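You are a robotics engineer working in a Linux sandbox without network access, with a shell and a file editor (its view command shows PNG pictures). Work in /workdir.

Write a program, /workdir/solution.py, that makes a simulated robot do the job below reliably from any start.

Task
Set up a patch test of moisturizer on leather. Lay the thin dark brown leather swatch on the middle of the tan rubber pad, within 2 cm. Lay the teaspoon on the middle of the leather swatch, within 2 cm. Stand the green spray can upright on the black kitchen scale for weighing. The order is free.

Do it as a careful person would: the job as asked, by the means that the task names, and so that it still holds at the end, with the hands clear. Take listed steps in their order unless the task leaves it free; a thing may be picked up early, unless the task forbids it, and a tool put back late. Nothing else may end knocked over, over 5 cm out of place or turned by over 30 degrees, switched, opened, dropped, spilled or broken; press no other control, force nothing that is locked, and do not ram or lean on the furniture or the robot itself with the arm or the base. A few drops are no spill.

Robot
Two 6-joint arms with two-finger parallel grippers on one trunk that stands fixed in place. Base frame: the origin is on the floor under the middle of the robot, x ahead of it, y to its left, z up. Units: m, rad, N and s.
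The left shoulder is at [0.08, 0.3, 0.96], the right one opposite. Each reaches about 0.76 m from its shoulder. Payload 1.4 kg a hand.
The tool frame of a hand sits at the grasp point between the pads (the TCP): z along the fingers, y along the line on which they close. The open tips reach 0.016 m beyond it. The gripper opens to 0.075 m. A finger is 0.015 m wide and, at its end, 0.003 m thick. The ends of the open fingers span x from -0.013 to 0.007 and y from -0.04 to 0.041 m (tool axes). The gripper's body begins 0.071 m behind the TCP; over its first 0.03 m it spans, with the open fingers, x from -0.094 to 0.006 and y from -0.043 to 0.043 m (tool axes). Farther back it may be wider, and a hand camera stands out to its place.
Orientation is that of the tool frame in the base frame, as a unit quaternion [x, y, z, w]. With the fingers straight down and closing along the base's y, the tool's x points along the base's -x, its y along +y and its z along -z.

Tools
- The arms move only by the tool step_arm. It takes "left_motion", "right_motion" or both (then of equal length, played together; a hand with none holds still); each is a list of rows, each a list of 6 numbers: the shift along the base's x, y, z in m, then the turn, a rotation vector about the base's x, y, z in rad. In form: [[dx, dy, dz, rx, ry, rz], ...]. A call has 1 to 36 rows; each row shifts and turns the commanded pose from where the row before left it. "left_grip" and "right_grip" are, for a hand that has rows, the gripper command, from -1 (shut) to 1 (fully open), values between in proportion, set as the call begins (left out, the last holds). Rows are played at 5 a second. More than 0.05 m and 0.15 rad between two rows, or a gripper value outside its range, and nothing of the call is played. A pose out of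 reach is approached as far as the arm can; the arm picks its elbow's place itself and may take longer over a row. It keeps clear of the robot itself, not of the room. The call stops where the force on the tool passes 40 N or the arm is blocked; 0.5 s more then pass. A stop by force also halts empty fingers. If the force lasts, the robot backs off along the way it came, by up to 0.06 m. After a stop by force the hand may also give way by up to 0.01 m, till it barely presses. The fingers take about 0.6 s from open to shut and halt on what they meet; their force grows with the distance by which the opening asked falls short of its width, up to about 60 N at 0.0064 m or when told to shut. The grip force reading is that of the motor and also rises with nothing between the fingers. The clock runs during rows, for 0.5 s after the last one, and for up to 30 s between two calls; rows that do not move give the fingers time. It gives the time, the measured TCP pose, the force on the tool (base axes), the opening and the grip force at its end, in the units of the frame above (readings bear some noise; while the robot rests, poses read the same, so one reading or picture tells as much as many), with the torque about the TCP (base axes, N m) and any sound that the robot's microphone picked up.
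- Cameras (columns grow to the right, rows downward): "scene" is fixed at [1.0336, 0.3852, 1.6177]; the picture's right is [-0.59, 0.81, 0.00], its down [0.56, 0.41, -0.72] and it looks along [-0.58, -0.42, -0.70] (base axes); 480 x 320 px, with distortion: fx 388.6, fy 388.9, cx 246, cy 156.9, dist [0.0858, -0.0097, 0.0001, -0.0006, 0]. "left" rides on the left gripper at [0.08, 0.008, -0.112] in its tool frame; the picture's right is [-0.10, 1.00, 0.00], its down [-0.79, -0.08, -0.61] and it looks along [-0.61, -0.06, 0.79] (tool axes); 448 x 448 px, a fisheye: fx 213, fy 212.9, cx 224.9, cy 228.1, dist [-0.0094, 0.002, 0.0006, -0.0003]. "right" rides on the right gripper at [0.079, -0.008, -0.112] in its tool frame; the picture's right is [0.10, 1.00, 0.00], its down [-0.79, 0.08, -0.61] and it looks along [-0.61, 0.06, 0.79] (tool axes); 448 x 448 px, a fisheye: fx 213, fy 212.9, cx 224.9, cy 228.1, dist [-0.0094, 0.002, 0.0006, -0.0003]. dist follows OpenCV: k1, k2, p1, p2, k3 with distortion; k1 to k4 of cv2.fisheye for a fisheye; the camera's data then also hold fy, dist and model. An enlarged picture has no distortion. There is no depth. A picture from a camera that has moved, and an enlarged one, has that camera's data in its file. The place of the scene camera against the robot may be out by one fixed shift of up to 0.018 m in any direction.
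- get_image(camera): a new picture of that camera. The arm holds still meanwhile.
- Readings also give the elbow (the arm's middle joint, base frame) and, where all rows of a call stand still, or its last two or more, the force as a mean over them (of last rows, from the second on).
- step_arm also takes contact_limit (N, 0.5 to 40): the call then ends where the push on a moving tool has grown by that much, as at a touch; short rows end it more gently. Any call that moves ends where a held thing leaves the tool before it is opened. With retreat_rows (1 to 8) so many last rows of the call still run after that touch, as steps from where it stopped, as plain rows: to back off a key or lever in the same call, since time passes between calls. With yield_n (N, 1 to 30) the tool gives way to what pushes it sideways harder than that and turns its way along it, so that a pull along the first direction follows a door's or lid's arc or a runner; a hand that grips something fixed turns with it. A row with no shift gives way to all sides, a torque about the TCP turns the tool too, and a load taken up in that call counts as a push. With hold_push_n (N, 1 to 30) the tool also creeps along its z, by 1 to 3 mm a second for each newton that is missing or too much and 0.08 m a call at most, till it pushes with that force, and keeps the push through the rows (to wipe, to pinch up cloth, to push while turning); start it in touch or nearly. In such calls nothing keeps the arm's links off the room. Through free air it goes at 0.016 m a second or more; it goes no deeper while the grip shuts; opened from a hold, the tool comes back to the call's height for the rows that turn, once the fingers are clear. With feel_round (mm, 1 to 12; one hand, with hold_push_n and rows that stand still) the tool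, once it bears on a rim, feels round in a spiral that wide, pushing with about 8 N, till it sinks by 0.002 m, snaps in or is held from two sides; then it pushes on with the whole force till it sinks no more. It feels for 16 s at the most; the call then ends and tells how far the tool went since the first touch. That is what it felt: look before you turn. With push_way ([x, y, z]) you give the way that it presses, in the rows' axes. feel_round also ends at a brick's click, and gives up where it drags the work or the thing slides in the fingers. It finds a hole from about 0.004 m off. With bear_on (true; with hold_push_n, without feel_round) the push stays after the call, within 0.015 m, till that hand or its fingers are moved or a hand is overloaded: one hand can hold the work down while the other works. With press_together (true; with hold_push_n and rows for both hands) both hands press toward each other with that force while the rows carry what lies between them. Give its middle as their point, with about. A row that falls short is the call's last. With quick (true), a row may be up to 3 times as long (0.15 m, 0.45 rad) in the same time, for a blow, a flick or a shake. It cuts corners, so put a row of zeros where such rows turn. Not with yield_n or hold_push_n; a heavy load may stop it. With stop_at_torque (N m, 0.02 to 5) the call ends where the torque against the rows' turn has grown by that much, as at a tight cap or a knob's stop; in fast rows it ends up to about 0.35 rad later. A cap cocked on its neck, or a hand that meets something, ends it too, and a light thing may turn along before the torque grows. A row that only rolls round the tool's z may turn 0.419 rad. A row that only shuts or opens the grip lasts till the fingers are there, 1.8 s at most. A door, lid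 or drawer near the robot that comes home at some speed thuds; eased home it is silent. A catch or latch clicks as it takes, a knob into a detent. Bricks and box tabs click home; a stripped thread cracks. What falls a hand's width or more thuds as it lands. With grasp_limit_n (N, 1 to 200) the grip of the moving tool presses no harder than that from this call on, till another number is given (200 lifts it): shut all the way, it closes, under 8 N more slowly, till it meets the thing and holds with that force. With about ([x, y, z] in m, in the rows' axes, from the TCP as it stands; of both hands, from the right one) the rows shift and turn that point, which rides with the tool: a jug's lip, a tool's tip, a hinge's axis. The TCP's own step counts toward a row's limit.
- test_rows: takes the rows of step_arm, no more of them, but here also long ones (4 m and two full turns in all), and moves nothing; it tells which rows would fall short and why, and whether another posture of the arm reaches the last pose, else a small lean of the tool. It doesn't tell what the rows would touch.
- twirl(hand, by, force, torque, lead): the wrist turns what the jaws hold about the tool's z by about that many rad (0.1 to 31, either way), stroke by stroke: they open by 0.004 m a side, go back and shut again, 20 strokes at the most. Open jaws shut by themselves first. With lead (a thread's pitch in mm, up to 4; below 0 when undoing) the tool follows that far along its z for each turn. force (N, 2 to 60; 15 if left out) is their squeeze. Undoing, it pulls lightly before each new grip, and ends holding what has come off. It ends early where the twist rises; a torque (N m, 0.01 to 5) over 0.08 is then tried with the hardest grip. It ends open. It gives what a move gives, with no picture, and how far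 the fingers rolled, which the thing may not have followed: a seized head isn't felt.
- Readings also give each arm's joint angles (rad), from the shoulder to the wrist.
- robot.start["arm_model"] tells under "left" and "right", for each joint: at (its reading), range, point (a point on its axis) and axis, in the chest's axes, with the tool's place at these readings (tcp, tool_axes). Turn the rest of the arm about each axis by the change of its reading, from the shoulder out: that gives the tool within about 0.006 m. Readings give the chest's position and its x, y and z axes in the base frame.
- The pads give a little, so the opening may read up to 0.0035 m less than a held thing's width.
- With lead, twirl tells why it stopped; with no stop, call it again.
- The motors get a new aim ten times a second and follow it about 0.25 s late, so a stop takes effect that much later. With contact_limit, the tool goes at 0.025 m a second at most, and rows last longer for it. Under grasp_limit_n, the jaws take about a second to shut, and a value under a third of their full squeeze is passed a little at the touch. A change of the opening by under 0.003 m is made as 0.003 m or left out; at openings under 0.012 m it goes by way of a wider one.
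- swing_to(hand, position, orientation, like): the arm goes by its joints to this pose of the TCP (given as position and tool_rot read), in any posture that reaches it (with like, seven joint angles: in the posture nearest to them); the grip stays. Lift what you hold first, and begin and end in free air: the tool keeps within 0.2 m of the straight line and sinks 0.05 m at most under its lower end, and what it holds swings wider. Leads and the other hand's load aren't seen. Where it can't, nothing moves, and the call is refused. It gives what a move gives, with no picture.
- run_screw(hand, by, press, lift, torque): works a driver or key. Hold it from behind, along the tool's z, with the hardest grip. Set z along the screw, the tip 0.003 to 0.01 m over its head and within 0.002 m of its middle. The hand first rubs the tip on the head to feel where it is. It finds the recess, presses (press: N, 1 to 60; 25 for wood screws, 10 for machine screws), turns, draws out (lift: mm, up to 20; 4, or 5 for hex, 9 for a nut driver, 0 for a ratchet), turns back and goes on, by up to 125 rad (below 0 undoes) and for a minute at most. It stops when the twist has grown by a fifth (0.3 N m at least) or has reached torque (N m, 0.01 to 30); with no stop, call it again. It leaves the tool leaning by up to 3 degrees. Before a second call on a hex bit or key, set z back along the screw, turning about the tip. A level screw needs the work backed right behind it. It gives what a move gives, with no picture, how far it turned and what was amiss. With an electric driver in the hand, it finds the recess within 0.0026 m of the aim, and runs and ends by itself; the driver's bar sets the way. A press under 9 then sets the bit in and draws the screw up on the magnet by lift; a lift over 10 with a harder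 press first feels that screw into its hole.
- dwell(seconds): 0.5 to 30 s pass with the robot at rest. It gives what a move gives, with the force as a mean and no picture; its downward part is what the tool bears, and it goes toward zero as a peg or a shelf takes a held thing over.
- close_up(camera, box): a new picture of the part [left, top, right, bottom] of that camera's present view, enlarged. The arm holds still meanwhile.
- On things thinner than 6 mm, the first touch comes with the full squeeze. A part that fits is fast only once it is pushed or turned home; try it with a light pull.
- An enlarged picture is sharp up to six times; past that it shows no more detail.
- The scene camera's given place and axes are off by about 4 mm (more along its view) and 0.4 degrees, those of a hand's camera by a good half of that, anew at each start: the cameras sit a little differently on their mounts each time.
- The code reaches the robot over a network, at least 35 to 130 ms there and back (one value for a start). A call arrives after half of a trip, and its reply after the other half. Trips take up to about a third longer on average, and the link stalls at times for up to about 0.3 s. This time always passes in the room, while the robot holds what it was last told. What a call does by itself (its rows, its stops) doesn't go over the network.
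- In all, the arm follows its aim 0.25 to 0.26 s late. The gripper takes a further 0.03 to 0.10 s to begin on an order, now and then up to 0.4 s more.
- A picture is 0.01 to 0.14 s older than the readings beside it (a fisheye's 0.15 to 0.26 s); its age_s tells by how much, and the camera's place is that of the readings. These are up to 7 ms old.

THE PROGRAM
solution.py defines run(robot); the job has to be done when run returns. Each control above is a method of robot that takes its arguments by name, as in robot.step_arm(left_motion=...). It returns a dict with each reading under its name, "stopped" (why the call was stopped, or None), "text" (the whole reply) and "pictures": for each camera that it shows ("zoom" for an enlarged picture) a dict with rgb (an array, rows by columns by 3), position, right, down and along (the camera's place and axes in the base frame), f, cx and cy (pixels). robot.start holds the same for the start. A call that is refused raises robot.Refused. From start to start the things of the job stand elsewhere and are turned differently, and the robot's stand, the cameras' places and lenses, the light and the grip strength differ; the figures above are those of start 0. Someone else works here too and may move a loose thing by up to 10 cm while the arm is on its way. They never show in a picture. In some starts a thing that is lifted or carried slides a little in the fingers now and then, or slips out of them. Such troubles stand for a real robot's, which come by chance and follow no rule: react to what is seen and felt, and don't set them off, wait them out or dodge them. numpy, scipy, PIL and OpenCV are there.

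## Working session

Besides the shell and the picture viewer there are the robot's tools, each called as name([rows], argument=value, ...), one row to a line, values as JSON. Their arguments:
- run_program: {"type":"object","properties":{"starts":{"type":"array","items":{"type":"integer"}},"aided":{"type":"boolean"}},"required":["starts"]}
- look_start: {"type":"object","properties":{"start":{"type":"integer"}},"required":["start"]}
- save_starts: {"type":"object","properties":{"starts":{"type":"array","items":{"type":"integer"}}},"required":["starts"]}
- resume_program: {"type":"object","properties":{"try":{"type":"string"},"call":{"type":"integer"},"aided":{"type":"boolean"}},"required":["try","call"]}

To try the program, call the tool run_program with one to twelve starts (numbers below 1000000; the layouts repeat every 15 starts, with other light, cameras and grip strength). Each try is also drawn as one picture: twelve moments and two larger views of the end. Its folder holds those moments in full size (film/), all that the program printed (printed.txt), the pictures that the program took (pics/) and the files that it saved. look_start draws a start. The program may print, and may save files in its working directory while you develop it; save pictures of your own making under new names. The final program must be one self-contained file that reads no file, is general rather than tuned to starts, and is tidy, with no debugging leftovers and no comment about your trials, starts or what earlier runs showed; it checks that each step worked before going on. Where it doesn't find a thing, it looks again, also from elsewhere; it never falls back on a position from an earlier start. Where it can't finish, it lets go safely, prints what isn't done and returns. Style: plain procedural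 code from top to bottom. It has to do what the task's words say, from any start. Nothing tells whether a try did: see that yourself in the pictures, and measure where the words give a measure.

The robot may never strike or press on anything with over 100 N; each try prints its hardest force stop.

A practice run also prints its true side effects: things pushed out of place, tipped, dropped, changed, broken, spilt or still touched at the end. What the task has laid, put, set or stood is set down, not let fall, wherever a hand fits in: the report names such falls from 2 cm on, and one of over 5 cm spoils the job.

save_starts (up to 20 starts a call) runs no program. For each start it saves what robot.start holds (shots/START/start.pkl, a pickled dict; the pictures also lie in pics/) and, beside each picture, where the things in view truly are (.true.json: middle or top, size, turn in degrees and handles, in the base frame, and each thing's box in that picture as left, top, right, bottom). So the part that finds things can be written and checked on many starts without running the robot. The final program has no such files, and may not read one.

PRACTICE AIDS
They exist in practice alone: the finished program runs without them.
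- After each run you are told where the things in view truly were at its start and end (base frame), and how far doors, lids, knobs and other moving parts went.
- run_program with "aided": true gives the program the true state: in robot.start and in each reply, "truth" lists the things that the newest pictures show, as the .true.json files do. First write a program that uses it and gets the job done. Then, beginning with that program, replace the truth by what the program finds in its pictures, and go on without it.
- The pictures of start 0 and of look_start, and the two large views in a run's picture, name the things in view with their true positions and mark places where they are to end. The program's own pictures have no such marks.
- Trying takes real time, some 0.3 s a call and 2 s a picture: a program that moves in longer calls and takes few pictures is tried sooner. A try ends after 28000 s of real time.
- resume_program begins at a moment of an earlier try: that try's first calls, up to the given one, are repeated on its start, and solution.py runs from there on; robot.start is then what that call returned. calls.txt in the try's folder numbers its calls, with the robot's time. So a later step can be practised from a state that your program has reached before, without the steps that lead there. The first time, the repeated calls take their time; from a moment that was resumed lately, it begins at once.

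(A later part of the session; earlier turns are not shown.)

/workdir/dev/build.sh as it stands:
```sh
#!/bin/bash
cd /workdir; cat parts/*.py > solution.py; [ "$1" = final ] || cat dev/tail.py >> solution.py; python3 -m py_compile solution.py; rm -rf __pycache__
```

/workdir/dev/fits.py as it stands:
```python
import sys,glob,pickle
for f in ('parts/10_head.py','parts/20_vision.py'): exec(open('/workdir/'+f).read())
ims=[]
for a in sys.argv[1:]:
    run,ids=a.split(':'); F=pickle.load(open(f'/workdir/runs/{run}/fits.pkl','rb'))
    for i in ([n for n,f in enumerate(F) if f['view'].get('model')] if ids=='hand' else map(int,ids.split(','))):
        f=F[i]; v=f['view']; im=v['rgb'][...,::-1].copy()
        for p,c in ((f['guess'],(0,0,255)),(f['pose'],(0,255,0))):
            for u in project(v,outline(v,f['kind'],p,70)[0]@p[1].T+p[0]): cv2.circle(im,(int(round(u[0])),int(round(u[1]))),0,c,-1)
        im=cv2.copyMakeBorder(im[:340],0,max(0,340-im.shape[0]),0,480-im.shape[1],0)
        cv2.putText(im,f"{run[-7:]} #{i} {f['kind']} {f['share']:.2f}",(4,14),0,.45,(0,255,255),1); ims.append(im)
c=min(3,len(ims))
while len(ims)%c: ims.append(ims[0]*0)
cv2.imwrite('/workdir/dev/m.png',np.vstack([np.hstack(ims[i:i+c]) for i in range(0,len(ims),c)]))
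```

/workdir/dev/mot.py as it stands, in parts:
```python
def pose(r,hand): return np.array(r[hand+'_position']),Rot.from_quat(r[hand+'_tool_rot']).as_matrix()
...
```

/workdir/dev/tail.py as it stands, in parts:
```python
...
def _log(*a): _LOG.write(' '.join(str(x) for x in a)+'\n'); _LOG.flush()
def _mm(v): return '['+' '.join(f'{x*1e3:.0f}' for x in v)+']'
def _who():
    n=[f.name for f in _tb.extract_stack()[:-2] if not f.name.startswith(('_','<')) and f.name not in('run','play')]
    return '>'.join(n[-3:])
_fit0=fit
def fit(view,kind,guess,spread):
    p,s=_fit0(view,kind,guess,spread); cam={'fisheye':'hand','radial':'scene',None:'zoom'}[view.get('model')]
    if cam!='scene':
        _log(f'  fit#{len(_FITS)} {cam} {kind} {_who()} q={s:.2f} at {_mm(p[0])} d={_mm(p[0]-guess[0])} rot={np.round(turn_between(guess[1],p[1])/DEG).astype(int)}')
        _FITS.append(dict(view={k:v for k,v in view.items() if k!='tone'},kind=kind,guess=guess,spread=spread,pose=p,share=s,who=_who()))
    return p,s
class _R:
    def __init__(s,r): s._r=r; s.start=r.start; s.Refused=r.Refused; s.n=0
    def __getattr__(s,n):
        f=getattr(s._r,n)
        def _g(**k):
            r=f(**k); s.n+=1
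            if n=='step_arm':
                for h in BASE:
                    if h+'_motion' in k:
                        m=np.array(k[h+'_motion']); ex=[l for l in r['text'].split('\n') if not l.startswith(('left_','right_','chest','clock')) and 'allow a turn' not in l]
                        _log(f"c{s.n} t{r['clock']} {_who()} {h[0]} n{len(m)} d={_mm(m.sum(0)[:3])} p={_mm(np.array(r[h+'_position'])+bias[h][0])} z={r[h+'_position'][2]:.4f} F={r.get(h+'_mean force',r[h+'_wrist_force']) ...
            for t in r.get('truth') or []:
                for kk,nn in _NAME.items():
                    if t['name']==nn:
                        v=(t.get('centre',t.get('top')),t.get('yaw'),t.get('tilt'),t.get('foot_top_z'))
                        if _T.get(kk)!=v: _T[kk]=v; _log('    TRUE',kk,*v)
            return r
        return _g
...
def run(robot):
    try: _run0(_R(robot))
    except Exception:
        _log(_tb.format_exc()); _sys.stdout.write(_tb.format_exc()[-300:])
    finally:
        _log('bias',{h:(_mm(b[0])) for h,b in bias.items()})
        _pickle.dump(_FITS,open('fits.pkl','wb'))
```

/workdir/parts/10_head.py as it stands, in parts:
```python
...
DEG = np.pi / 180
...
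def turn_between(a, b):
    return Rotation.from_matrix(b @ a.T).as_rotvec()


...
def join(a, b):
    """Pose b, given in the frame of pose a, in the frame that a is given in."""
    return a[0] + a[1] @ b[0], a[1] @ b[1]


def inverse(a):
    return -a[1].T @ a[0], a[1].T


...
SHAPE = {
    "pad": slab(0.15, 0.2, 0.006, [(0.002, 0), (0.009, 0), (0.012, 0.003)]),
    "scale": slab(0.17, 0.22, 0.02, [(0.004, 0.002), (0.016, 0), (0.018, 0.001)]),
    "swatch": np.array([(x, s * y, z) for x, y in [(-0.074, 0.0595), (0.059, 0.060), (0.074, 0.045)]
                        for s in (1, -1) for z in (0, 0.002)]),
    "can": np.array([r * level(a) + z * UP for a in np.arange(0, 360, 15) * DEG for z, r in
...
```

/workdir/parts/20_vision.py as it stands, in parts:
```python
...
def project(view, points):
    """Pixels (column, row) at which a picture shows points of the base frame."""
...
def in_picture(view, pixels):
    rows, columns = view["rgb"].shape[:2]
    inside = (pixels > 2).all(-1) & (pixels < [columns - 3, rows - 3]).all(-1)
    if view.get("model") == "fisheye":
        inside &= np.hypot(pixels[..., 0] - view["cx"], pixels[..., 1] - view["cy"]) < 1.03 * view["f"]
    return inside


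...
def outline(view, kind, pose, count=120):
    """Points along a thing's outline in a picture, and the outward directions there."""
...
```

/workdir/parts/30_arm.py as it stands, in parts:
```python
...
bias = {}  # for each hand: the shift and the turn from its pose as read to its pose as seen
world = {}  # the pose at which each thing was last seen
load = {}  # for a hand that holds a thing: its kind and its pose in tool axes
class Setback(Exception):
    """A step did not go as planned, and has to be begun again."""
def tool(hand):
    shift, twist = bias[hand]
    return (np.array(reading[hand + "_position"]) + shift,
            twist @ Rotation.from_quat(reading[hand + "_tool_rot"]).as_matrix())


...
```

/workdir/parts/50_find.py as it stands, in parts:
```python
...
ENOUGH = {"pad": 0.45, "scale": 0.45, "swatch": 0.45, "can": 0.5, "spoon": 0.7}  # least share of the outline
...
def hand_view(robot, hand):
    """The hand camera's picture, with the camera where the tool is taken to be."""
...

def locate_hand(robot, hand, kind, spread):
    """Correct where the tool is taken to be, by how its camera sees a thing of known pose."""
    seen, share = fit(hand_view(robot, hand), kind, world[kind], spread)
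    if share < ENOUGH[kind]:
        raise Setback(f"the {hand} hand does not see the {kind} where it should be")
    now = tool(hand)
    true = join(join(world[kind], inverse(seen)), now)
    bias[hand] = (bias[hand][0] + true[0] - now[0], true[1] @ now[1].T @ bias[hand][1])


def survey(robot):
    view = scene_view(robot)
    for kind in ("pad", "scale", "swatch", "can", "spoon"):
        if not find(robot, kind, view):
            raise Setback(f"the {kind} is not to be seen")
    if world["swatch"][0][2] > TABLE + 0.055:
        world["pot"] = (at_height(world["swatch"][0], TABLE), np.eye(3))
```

View /workdir/dev/m.png

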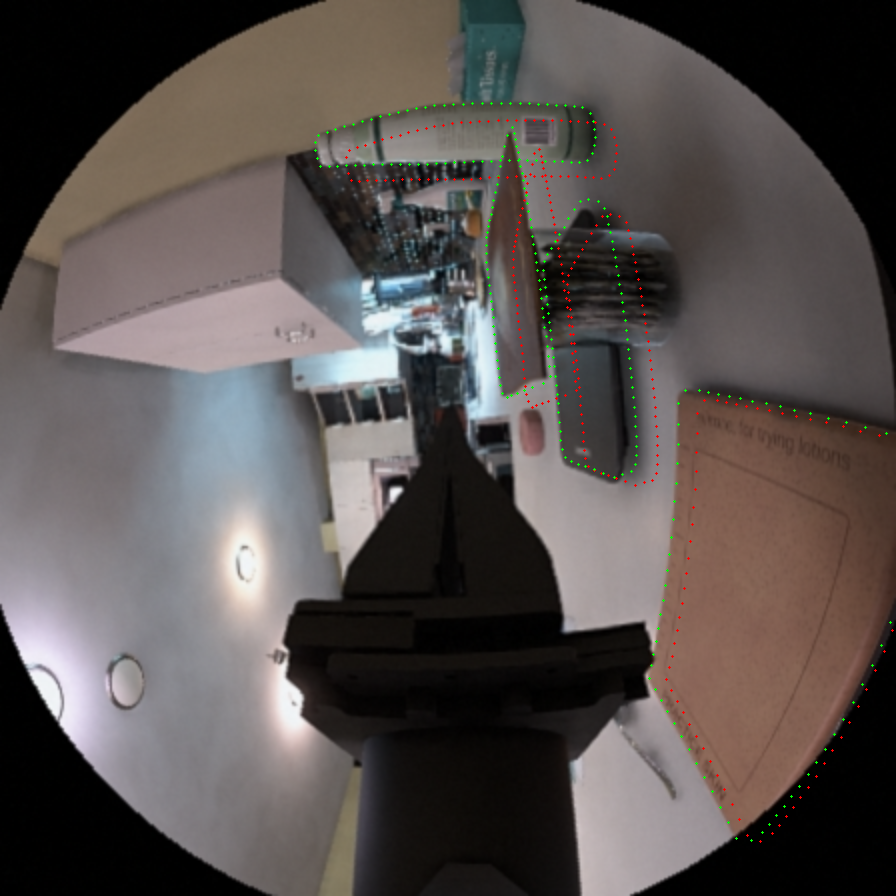

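```bash
cd /workdir; python3 - <<'E'
s=open('parts/50_find.py').read()
a=s.index('def locate_hand('); b=s.index('def survey')
s=s[:a]+'''def locate_hand(robot, hand, kind):
    """Correct where the tool is taken to be: by all that its camera sees, then by the thing that it is to work on."""
    view = hand_view(robot, hand)
    held = load[hand][0] if hand in load else None
    things = {k: pose for k, pose in world.items() if k in SHAPE and k != held
              and in_picture(view, project(view, SHAPE[k] @ pose[1].T + pose[0])).mean() > 0.3}
    if kind not in things:
        raise Setback(f"the {kind} is out of the {hand} hand's sight")
    change = fit_together(view, things, view["position"], (0.012, 0.012, 0.008, 0.04, 0.04, 0.04))[0]
    seen, share = fit(view, kind, join(change, world[kind]), (0.003, 0.003, 0.002, 0.004, 0.004, 0.01))
    if share < ENOUGH[kind]:
        raise Setback(f"the {hand} hand does not see the {kind} where it should be")
    now = tool(hand)
    true = join(join(world[kind], inverse(seen)), now)
    bias[hand] = (bias[hand][0] + true[0] - now[0], true[1] @ now[1].T @ bias[hand][1])


'''+s[b:]
open('parts/50_find.py','w').write(s)
import re
s=open('parts/60_steps.py').read()
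s=re.sub(r'(locate_hand\(robot, hand, "\w+"), \([^)]*\)\)',r'\1)',s)
open('parts/60_steps.py','w').write(s)
s=open('dev/tail.py').read()
a=s.index('_fit0=fit'); b=s.index('class _R')
s=s[:a]+'''_fit0=fit_together
def fit_together(view,things,pivot,spread):
    c,s=_fit0(view,things,pivot,spread); cam={'fisheye':'hand','radial':'scene',None:'zoom'}[view.get('model')]
    if cam!='scene':
        p=c[0]+c[1]@pivot
        _log(f'  fit#{len(_FITS)} {cam} {_who()}',*[f'{k}={q:.2f}' for k,q in s.items()],f'at {_mm(p)} d={_mm(p-pivot)} rot={np.round(turn_between(np.eye(3),c[1])/DEG,1)}')
        _FITS.append(dict(view={k:v for k,v in view.items() if k!='tone'},things=dict(things),pivot=pivot,spread=spread,change=c,shares=s,who=_who()))
    return c,s
'''+s[b:]
s=s.replace("('run','play')","('run','play','fit')")
open('dev/tail.py','w').write(s)
s=open('dev/fits.py').read()
a=s.index("        for p,c in"); b=s.index("c=min(3")
s=s[:a]+'''        for k,g in f['things'].items():
            for p,c in ((g,(0,0,255)),(join(f['change'],g),(0,255,0))):
                for u in project(v,outline(v,k,p,70)[0]): cv2.circle(im,(int(round(u[0])),int(round(u[1]))),0,c,-1)
        im=im[:H]; im=cv2.copyMakeBorder(im,0,H-im.shape[0],0,480-im.shape[1],0)
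        cv2.putText(im,f"{run[-7:]} #{i} "+' '.join(f'{k[:4]} {q:.2f}' for k,q in f['shares'].items()),(4,14),0,.45,(0,255,255),1); ims.append(im)
'''+s[b:]
s=s.replace("ims=[]","ims=[]; H=400").replace("if f['view'].get('model')]","if f['view'].get('model') and f['spread'][0]>.01]")
open('dev/fits.py','w').write(s)
E
dev/build.sh
```

```text
(no output)
```

run_program(starts=[0], aided=true)

```text
start 0: the program ran to its end; ended at 128 s after 101 calls; force stops 0; side effects: none; picture: runs/008_start0/film.png
truly, at the start (base frame, m): dry leather swatch middle [0.61, -0.07, 1.01], turned -90.0 degrees; silicone swatch pad middle [0.522, 0.104, 0.92], turned 172.0 degrees; teaspoon middle [0.616, 0.264, 0.921], turned 0.0 degrees; aloe moisturizer spray middle [0.666, -0.235, 1.009], turned 87.0 degrees; kitchen scale pan top [0.744, -0.032, 0.932], turned 0.0 degrees; cotton bud pot middle [0.61, -0.07, 0.961], turned -90.0 degrees; aloe spray collar middle [0.666, -0.235, 1.111], turned to 0.0 degrees (shut 0.0, open 35.0); aloe spray button middle [0.666, -0.235, 1.126], slid to -0.0 (shut 0.0, open 0.004); kitchen scale middle [0.744, -0.05, 0.923], turned 0.0 degrees; kitchen scale tare button middle [0.799, -0.136, 0.933], slid to -0.0 (shut 0.0, open 0.002)
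truly, at the end (base frame, m): dry leather swatch middle [0.523, 0.107, 0.927], turned -68.0 degrees; silicone swatch pad middle [0.522, 0.104, 0.92], turned 172.0 degrees; teaspoon middle [0.649, 0.337, 0.921], turned -11.0 degrees; aloe moisturizer spray middle [0.735, -0.065, 1.027], turned 124.0 degrees; kitchen scale pan top [0.744, -0.032, 0.932], turned 0.0 degrees; envelope middle [0.845, 0.385, 0.914], its own corners [[0.755, 0.48, 0.914], [0.837, 0.254, 0.917], [0.935, 0.29, 0.917], [0.853, 0.516, 0.914]], 100% lying open; cotton bud pot middle [0.61, -0.07, 0.962], turned -90.0 degrees; kitchen scale middle [0.744, -0.05, 0.923], turned 0.0 degrees; brochure middle [0.927, 0.439, 0.924], its own corners [[0.789, 0.517, 0.915], [0.894, 0.286, 0.954], [1.064, 0.364, 0.953], [0.959, 0.594, 0.914]], 100% lying open; aloe spray collar middle [0.735, -0.065, 1.129], turned to 0.0 degrees (shut 0.0, open 35.0); aloe spray button middle [0.735, -0.065, 1.144], slid to -0.0 (shut 0.0, open 0.004); kitchen scale tare button middle [0.799, -0.136, 0.933], slid to -0.0 (shut 0.0, open 0.002)
truly, parts that move: aloe spray collar turns from 0 (shut) to 35 (open) degrees: 0 at the start, 0 to 0 on the way, 0 at the end; aloe spray button slides from 0 (shut) to 4 (open) mm: -0 at the start, -0 to -0 on the way, -0 at the end; kitchen scale tare button slides from 0 (shut) to 2 (open) mm: -0 at the start, -0 to -0 on the way, -0 at the end
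 896, in take_spoon
    locate_hand(robot, hand, "spoon")
    ~~~~~~~~~~~^^^^^^^^^^^^^^^^^^^^^^
  File "solution.py", line 782, in locate_hand
    raise Setback(f"the {hand} hand does not see the {kind} where it should be")
<run_path>.Setback: the left hand does not see the spoon where it should be
```

```bash
cd /workdir; tail -n +17 runs/008_start0/log.txt | grep -v "confirm>measure" | cut -c1-190
```

```text
c11 t17.9 take_swatch>travel l n21 d=[227 -411 -18] p=[508 10 1070] z=1.0695 F=[0.1, 0.6, 3.4] gap=0.0/42.3 
c12 t18.9 take_swatch>travel>move l n2 d=[-5 -2 -9] p=[503 8 1058] z=1.0579 F=[0.4, 0.7, 1.0] gap=0.0/42.0 
  fit#8 hand take_swatch>locate_hand pad=0.80 scale=0.46 swatch=0.65 can=0.81 spoon=0.68 at [356 1 1055] d=[-10 -2 3] rot=[-0.1 -3.  -0.6]
  fit#9 hand take_swatch>locate_hand swatch=0.53 at [607 -70 1025] d=[2 0 -0] rot=[-0.   0.   0.1]
c15 t21.0 take_swatch>move l n4 d=[0 -9 -37] p=[511 2 1010] z=1.0211 F=[2.7, -0.2, 1.1] gap=0.0602/0.0 
c17 t23.2 take_swatch>move l n7 d=[43 -28 -0] p=[549 -25 1010] z=1.0208 F=[-3.0, 3.0, 1.4] gap=0.0602/0.1 
c18 t24.1 take_swatch>move l n2 d=[5 -1 -0] p=[554 -26 1009] z=1.0200 F=[-3.0, 2.1, 0.5] gap=0.0602/0.0 
c20 t26.4 take_swatch>grip l n5 d=[0 0 0] p=[555 -26 1011] z=1.0218 F=[-2.26, 1.51, 1.13] gap=0.001/60.4 
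    TRUE swatch [0.61, -0.07, 1.01] -90.0 0 [1.009, 1.012]
    TRUE pot [0.61, -0.07, 0.962] -90.0 0 [0.914, 1.009]
c21 t27.7 take_swatch>move l n4 d=[-1 1 34] p=[554 -28 1024] z=1.0349 F=[-0.1, -0.4, -3.3] gap=0.001/60.4 
    TRUE swatch [0.609, -0.071, 1.018] -90.0 3 [1.012, 1.024]
c22 t28.9 take_swatch>move l n3 d=[-0 2 21] p=[555 -25 1043] z=1.0540 F=[0.4, 0.5, -2.5] gap=0.001/59.2 
    TRUE swatch [0.61, -0.071, 1.04] -90.0 1 [1.037, 1.043]
c23 t32.7 lay_swatch>travel l n16 d=[-94 147 -27] p=[460 120 1025] z=1.0361 F=[2.6, -2.2, -0.5] gap=0.001/59.6 
    TRUE swatch [0.522, 0.098, 1.009] -70.0 13 [0.987, 1.032]
c24 t33.7 lay_swatch>travel>move l n2 d=[1 2 -9] p=[460 122 1021] z=1.0318 F=[-1.2, -0.5, 2.9] gap=0.001/59.4 
    TRUE swatch [0.522, 0.101, 1.005] -70.0 13 [0.983, 1.028]
  fit#15 hand lay_swatch>locate_hand pad=0.83 scale=0.34 spoon=0.72 at [341 68 1040] d=[5 -1 -0] rot=[1.  0.6 0.2]
  fit#16 hand lay_swatch>locate_hand pad=0.82 at [531 109 911] d=[1 -0 -1] rot=[ 0.   0.1 -0.2]
c27 t35.6 lay_swatch>move l n4 d=[7 -1 -41] p=[462 119 983] z=0.9922 F=[-0.6, -0.1, 2.3] gap=0.001/59.9 
    TRUE swatch [0.529, 0.098, 0.964] -70.0 14 [0.94, 0.989]
  fit#17 zoom lay_swatch>see_load swatch=0.77 at [533 102 963] d=[4 -3 -1] rot=[ 1.3 -0.6 -0.9]
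c29 t37.1 lay_swatch>move l n4 d=[-4 4 -16] p=[457 127 966] z=0.9753 F=[-0.5, -1.2, 1.4] gap=0.001/60.0 
    TRUE swatch [0.525, 0.106, 0.947] -69.0 15 [0.921, 0.972]
c30 t38.0 lay_swatch>move l n2 d=[0 -3 1] p=[457 125 966] z=0.9752 F=[-0.4, -0.1, 1.1] gap=0.001/60.1 
  fit#18 zoom lay_swatch>see_load swatch=0.73 at [528 110 945] d=[0 1 -1] rot=[ 1.2  0.7 -0.4]
c32 t40.4 lay_swatch>move l n8 d=[-9 1 -18] p=[449 126 948] z=0.9568 F=[0.1, -0.1, -3.1] gap=0.024/0.0 
    TRUE swatch [0.523, 0.107, 0.934] -68.0 5 [0.924, 0.943]
  fit#19 zoom lay_swatch>measure swatch=0.79 at [521 107 914] d=[-5 -1 -12] rot=[0.  0.  0.9]
  fit#20 zoom lay_swatch>measure swatch=0.76 at [520 106 912] d=[-1 -1 -2] rot=[0.  0.  0.2]
c34 t42.8 lay_swatch>move l n8 d=[-50 10 0] p=[403 135 952] z=0.9613 F=[3.0, -0.5, -0.5] gap=0.0241/0.1 
    TRUE swatch [0.523, 0.107, 0.927] -68.0 0 [0.926, 0.928]
c35 t44.7 lay_swatch>move l n7 d=[-4 1 76] p=[394 136 1022] z=1.0314 F=[0.2, 1.0, -1.9] gap=0.0241/0.2 
c36 t48.7 park>travel l n17 d=[-114 286 48] p=[284 423 1071] z=1.0801 F=[-0.3, -1.7, -2.8] gap=0.0241/0.1 
  fit#21 zoom survey>find>measure pad=0.89 at [522 105 909] d=[-2 0 -4] rot=[0.  0.  0.3]
  fit#22 zoom survey>find>measure scale=0.83 at [742 -56 900] d=[-5 -5 -9] rot=[0.  0.  0.3]
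  fit#23 zoom survey>find>measure swatch=0.99 at [520 106 917] d=[-5 -2 -6] rot=[0.  0.  0.1]
  fit#24 zoom survey>find>measure swatch=0.83 at [519 106 916] d=[-1 -0 -1] rot=[ 0.   0.  -0.1]
  fit#25 zoom survey>find>measure can=0.89 at [675 -226 918] d=[-1 -0 -0] rot=[0.  0.  0.5]
  fit#26 zoom survey>find>measure spoon=1.00 at [615 267 906] d=[-4 -0 -8] rot=[ 0.  0. -0.]
c43 t57.8 take_can>travel r n13 d=[269 107 -31] p=[572 -244 1057] z=1.0566 F=[-0.6, -1.2, 2.2] gap=0.075/0.0 
  fit#28 hand take_can>locate_hand scale=0.65 can=0.80 at [445 -261 983] d=[-12 3 0] rot=[-0.4 -0.8 -1.5]
  fit#29 hand take_can>locate_hand can=0.71 at [662 -234 918] d=[0 0 1] rot=[0.1 0.  0. ]
c46 t59.8 take_can>move r n5 d=[39 8 -22] p=[620 -235 1024] z=1.0268 F=[-4.5, -0.5, 0.3] gap=0.075/0.0 
c47 t60.8 take_can>move r n2 d=[2 -1 8] p=[623 -236 1031] z=1.0338 F=[-2.6, -1.8, -0.3] gap=0.075/0.0 
  fit#30 hand take_can>locate_hand scale=0.57 can=0.85 at [512 -256 958] d=[4 -0 -1] rot=[ 0.4  0.3 -0. ]
  fit#31 hand take_can>locate_hand can=0.72 at [676 -231 913] d=[-0 0 1] rot=[0.1 0.  0. ]
c49 t62.1 take_can>move r n2 d=[10 -1 -0] p=[628 -235 1037] z=1.0388 F=[-6.1, -1.5, 1.4] gap=0.075/0.2 
c50 t63.0 take_can>move r n2 d=[-0 -1 -5] p=[628 -236 1034] z=1.0358 F=[-2.7, -0.5, -1.3] gap=0.075/0.1 
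c51 t64.0 take_can>move r n2 d=[-1 0 -2] p=[628 -236 1034] z=1.0356 F=[-1.8, -0.6, 1.3] gap=0.075/0.1 
c52 t65.7 take_can>move r n6 d=[44 5 -2] p=[671 -231 1028] z=1.0298 F=[-5.2, 0.6, -0.8] gap=0.075/0.1 
c53 t66.7 take_can>move r n2 d=[1 0 4] p=[673 -231 1032] z=1.0341 F=[-8.2, -0.2, -0.9] gap=0.075/0.0 
  fit#32 hand take_can>locate_hand scale=0.48 can=0.68 at [557 -262 971] d=[-0 -12 9] rot=[0.1 1.4 4.6]
  fit#33 hand take_can>locate_hand can=0.66 at [669 -233 920] d=[0 -0 -0] rot=[ 0.  0. -0.]
c55 t68.2 take_can>move r n3 d=[-1 -2 6] p=[673 -230 1022] z=1.0300 F=[-3.0, -0.1, -1.2] gap=0.075/0.1 
c56 t69.3 take_can>move r n3 d=[-0 -1 10] p=[673 -230 1027] z=1.0348 F=[-0.3, -0.1, -2.6] gap=0.075/0.1 
c57 t70.3 take_can>move r n2 d=[-1 -1 5] p=[673 -232 1030] z=1.0383 F=[0.1, 0.2, -2.9] gap=0.075/0.0 
c58 t72.0 take_can>grip r n5 d=[0 0 0] p=[673 -231 1031] z=1.0388 F=[0.89, 0.36, -0.47] gap=0.051/59.6 
    TRUE can [0.666, -0.235, 1.01] 87.0 0 [0.914, 1.105]
c59 t73.4 take_can>move r n4 d=[-1 1 41] p=[669 -232 1041] z=1.0489 F=[0.3, 0.2, -5.2] gap=0.051/60.3 
    TRUE can [0.66, -0.235, 1.019] 87.0 4 [0.921, 1.116]
c60 t74.8 take_can>move r n4 d=[3 1 31] p=[674 -231 1070] z=1.0778 F=[-0.7, 0.1, -4.5] gap=0.051/60.4 
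    TRUE can [0.667, -0.237, 1.048] 86.0 1 [0.952, 1.143]
c61 t82.4 stand_can>travel r n35 d=[65 169 4] p=[741 -65 1099] z=1.1065 F=[-7.7, -1.8, -3.6] gap=0.0508/59.4 
    TRUE can [0.735, -0.07, 1.075] 123.0 3 [0.977, 1.172]
c62 t83.6 stand_can>travel>move r n3 d=[-2 3 -25] p=[740 -61 1055] z=1.0633 F=[7.2, 1.9, -2.1] gap=0.0508/58.6 
    TRUE can [0.732, -0.067, 1.031] 124.0 4 [0.933, 1.129]
c63 t84.7 stand_can>travel>move r n3 d=[-2 -1 18] p=[738 -62 1080] z=1.0884 F=[-3.6, -1.4, -3.5] gap=0.0508/58.8 
    TRUE can [0.732, -0.068, 1.056] 124.0 2 [0.96, 1.153]
c64 t85.7 stand_can>travel>move r n2 d=[0 0 -7] p=[740 -62 1065] z=1.0733 F=[7.3, 1.9, -0.7] gap=0.0508/59.5 
    TRUE can [0.733, -0.068, 1.04] 124.0 2 [0.944, 1.137]
  fit#35 zoom stand_can>see_load can=0.86 at [738 -56 951] d=[0 6 3] rot=[0.4 1.5 0. ]
c68 t87.0 stand_can>move r n2 d=[-1 -0 -5] p=[738 -62 1061] z=1.0685 F=[10.1, 2.1, 0.6] gap=0.0508/58.7 
    TRUE can [0.731, -0.069, 1.036] 124.0 2 [0.939, 1.132]
c69 t88.2 stand_can>probe r n3 d=[0 0 -2] p=[738 -62 1058] z=1.0664 F=[12.97, 2.59, -0.22] gap=0.0508/59.0 
    TRUE can [0.731, -0.069, 1.034] 124.0 2 [0.937, 1.131]
c70 t89.3 stand_can>probe r n3 d=[0 0 -2] p=[738 -63 1058] z=1.0657 F=[9.66, 2.12, -0.27] gap=0.0508/59.0 
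    TRUE can [0.731, -0.069, 1.033] 124.0 2 [0.936, 1.13]
c71 t90.5 stand_can>probe r n3 d=[0 0 -2] p=[738 -62 1055] z=1.0633 F=[12.95, 2.67, -0.16] gap=0.0508/58.5 
    TRUE can [0.731, -0.069, 1.031] 124.0 2 [0.934, 1.127]
c72 t91.6 stand_can>probe r n3 d=[0 0 -2] p=[737 -62 1055] z=1.0627 F=[11.93, 2.19, -0.14] gap=0.0508/59.3 
    TRUE can [0.73, -0.069, 1.03] 124.0 2 [0.933, 1.127]
c73 t92.8 stand_can>probe r n3 d=[0 0 -2] p=[738 -62 1053] z=1.0608 F=[15.02, 3.15, 0.16] gap=0.0508/59.1 
    TRUE can [0.731, -0.068, 1.028] 124.0 1 [0.932, 1.124]
c74 t93.9 stand_can>probe r n3 d=[0 0 -2] p=[738 -62 1053] z=1.0606 F=[11.95, 2.23, 0.01] gap=0.0508/58.4 
c75 t95.1 stand_can>probe r n3 d=[0 0 -2] p=[738 -62 1053] z=1.0605 F=[12.34, 2.54, -0.24] gap=0.0508/58.6 
    TRUE can [0.732, -0.068, 1.028] 124.0 1 [0.932, 1.124]
c76 t96.2 stand_can>probe r n3 d=[0 0 -2] p=[738 -62 1052] z=1.0600 F=[11.37, 2.46, -0.08] gap=0.0508/58.8 
c77 t97.4 stand_can>probe r n3 d=[0 0 -2] p=[738 -62 1052] z=1.0599 F=[10.98, 2.15, -0.16] gap=0.0508/59.5 
c78 t98.5 stand_can>probe r n3 d=[0 0 -2] p=[739 -62 1052] z=1.0599 F=[10.87, 2.36, 0.39] gap=0.0508/58.9 
    TRUE can [0.733, -0.068, 1.028] 124.0 1 [0.932, 1.124]
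c79 t99.7 stand_can>probe r n3 d=[0 0 -2] p=[739 -62 1052] z=1.0599 F=[9.03, 1.91, 0.42] gap=0.0508/59.3 
c80 t100.8 stand_can>probe r n3 d=[0 0 -2] p=[739 -62 1052] z=1.0599 F=[11.66, 2.28, 0.48] gap=0.0508/58.7 
c81 t102.0 stand_can>probe r n3 d=[0 0 -2] p=[738 -62 1052] z=1.0600 F=[2.98, 0.64, -1.51] gap=0.0508/59.0 
    TRUE can [0.732, -0.068, 1.028] 124.0 2 [0.932, 1.124]
c82 t103.1 stand_can>probe r n3 d=[0 0 -2] p=[738 -62 1052] z=1.0599 F=[2.03, 0.61, -1.26] gap=0.0508/58.8 
    TRUE can [0.732, -0.068, 1.028] 124.0 2 [0.932, 1.125]
c83 t104.3 stand_can>probe r n3 d=[0 0 -2] p=[738 -62 1052] z=1.0601 F=[12.19, 2.4, 1.03] gap=0.0508/59.4 
c84 t105.8 stand_can r n4 d=[0 0 0] p=[738 -62 1056] z=1.0643 F=[10.56, 1.94, 0.66] gap=0.075/0.0 
    TRUE can [0.735, -0.065, 1.028] 124.0 0 [0.932, 1.123]
c85 t108.0 stand_can>move r n8 d=[-49 -43 21] p=[690 -101 1086] z=1.0943 F=[6.1, 1.7, 1.0] gap=0.075/0.0 
    TRUE can [0.735, -0.065, 1.027] 124.0 0 [0.932, 1.123]
c86 t112.6 park>travel r n20 d=[-380 -245 -15] p=[312 -347 1081] z=1.0892 F=[1.2, -0.5, 1.7] gap=0.075/0.1 
c87 t113.5 park>travel>move r n2 d=[-1 2 -10] p=[308 -346 1073] z=1.0811 F=[0.4, -0.5, 2.5] gap=0.075/0.1 
  fit#36 zoom survey>find>measure pad=0.89 at [522 105 909] d=[-2 0 -4] rot=[0.  0.  0.3]
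  fit#37 zoom survey>find>measure scale=0.73 at [742 -57 900] d=[-5 -6 -11] rot=[0.  0.  0.4]
  fit#38 zoom survey>find>measure swatch=0.94 at [520 107 917] d=[-4 -1 -6] rot=[0.  0.  0.2]
  fit#39 zoom survey>find>measure swatch=0.83 at [519 106 916] d=[-1 -0 -1] rot=[ 0.  0. -0.]
  fit#40 zoom survey>find>measure can=0.85 at [741 -58 934] d=[4 7 10] rot=[ 0.   0.  -0.7]
  fit#41 zoom survey>find>measure spoon=1.00 at [615 267 906] d=[-5 -0 -8] rot=[ 0.   0.  -0.1]
c94 t121.9 take_spoon>travel l n13 d=[309 -156 -85] p=[588 264 995] z=1.0039 F=[-7.3, -0.3, -3.6] gap=0.0451/0.0 
c95 t122.9 take_spoon>travel>move l n2 d=[4 4 -9] p=[594 267 989] z=0.9979 F=[-7.6, 1.2, -3.4] gap=0.0451/0.1 
  fit#43 hand take_spoon>locate_hand pad=0.65 scale=0.47 swatch=0.66 can=0.79 spoon=1.00 at [474 274 1037] d=[4 1 -8] rot=[ 1.  -1.9 -1.4]
  fit#44 hand take_spoon>locate_hand spoon=0.82 at [628 268 911] d=[-1 -0 0] rot=[ 0.  -0.  -0.4]
c98 t125.7 take_spoon>move l n8 d=[20 -0 -51] p=[608 269 932] z=0.9372 F=[6.8, -0.7, 3.0] gap=0.0451/0.0 
    TRUE spoon [0.649, 0.337, 0.921] -11.0 13 [0.911, 0.932]
c99 t126.8 take_spoon>move l n3 d=[-1 -1 10] p=[607 269 935] z=0.9396 F=[0.8, -0.2, -1.8] gap=0.0451/0.0 
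c100 t127.8 take_spoon>move l n2 d=[1 -1 7] p=[608 269 941] z=0.9460 F=[-0.9, -1.5, -3.4] gap=0.0451/0.0 
  fit#45 hand take_spoon>locate_hand scale=0.45 swatch=0.56 can=0.65 spoon=0.30 at [504 253 978] d=[19 -21 -20] rot=[-1.6 -2.2  0. ]
  fit#46 hand take_spoon>locate_hand spoon=0.27 at [642 237 901] d=[0 -8 1] rot=[ 0.  -0.  -0.1]
Traceback (most recent call last):
  File "solution.py", line 972, in run
    try: _run0(_R(robot))
         ~~~~~^^^^^^^^^^^
  File "solution.py", line 928, in run
    take(robot)
    ~~~~^^^^^^^
  File "solution.py", line 896, in take_spoon
    locate_hand(robot, hand, "spoon")
    ~~~~~~~~~~~^^^^^^^^^^^^^^^^^^^^^^
  File "solution.py", line 782, in locate_hand
    raise Setback(f"the {hand} hand does not see the {kind} where it should be")
<run_path>.Setback: the left hand does not see the spoon where it should be

bias {'left': '[-2 5 -5]', 'right': '[8 4 -8]'}
```

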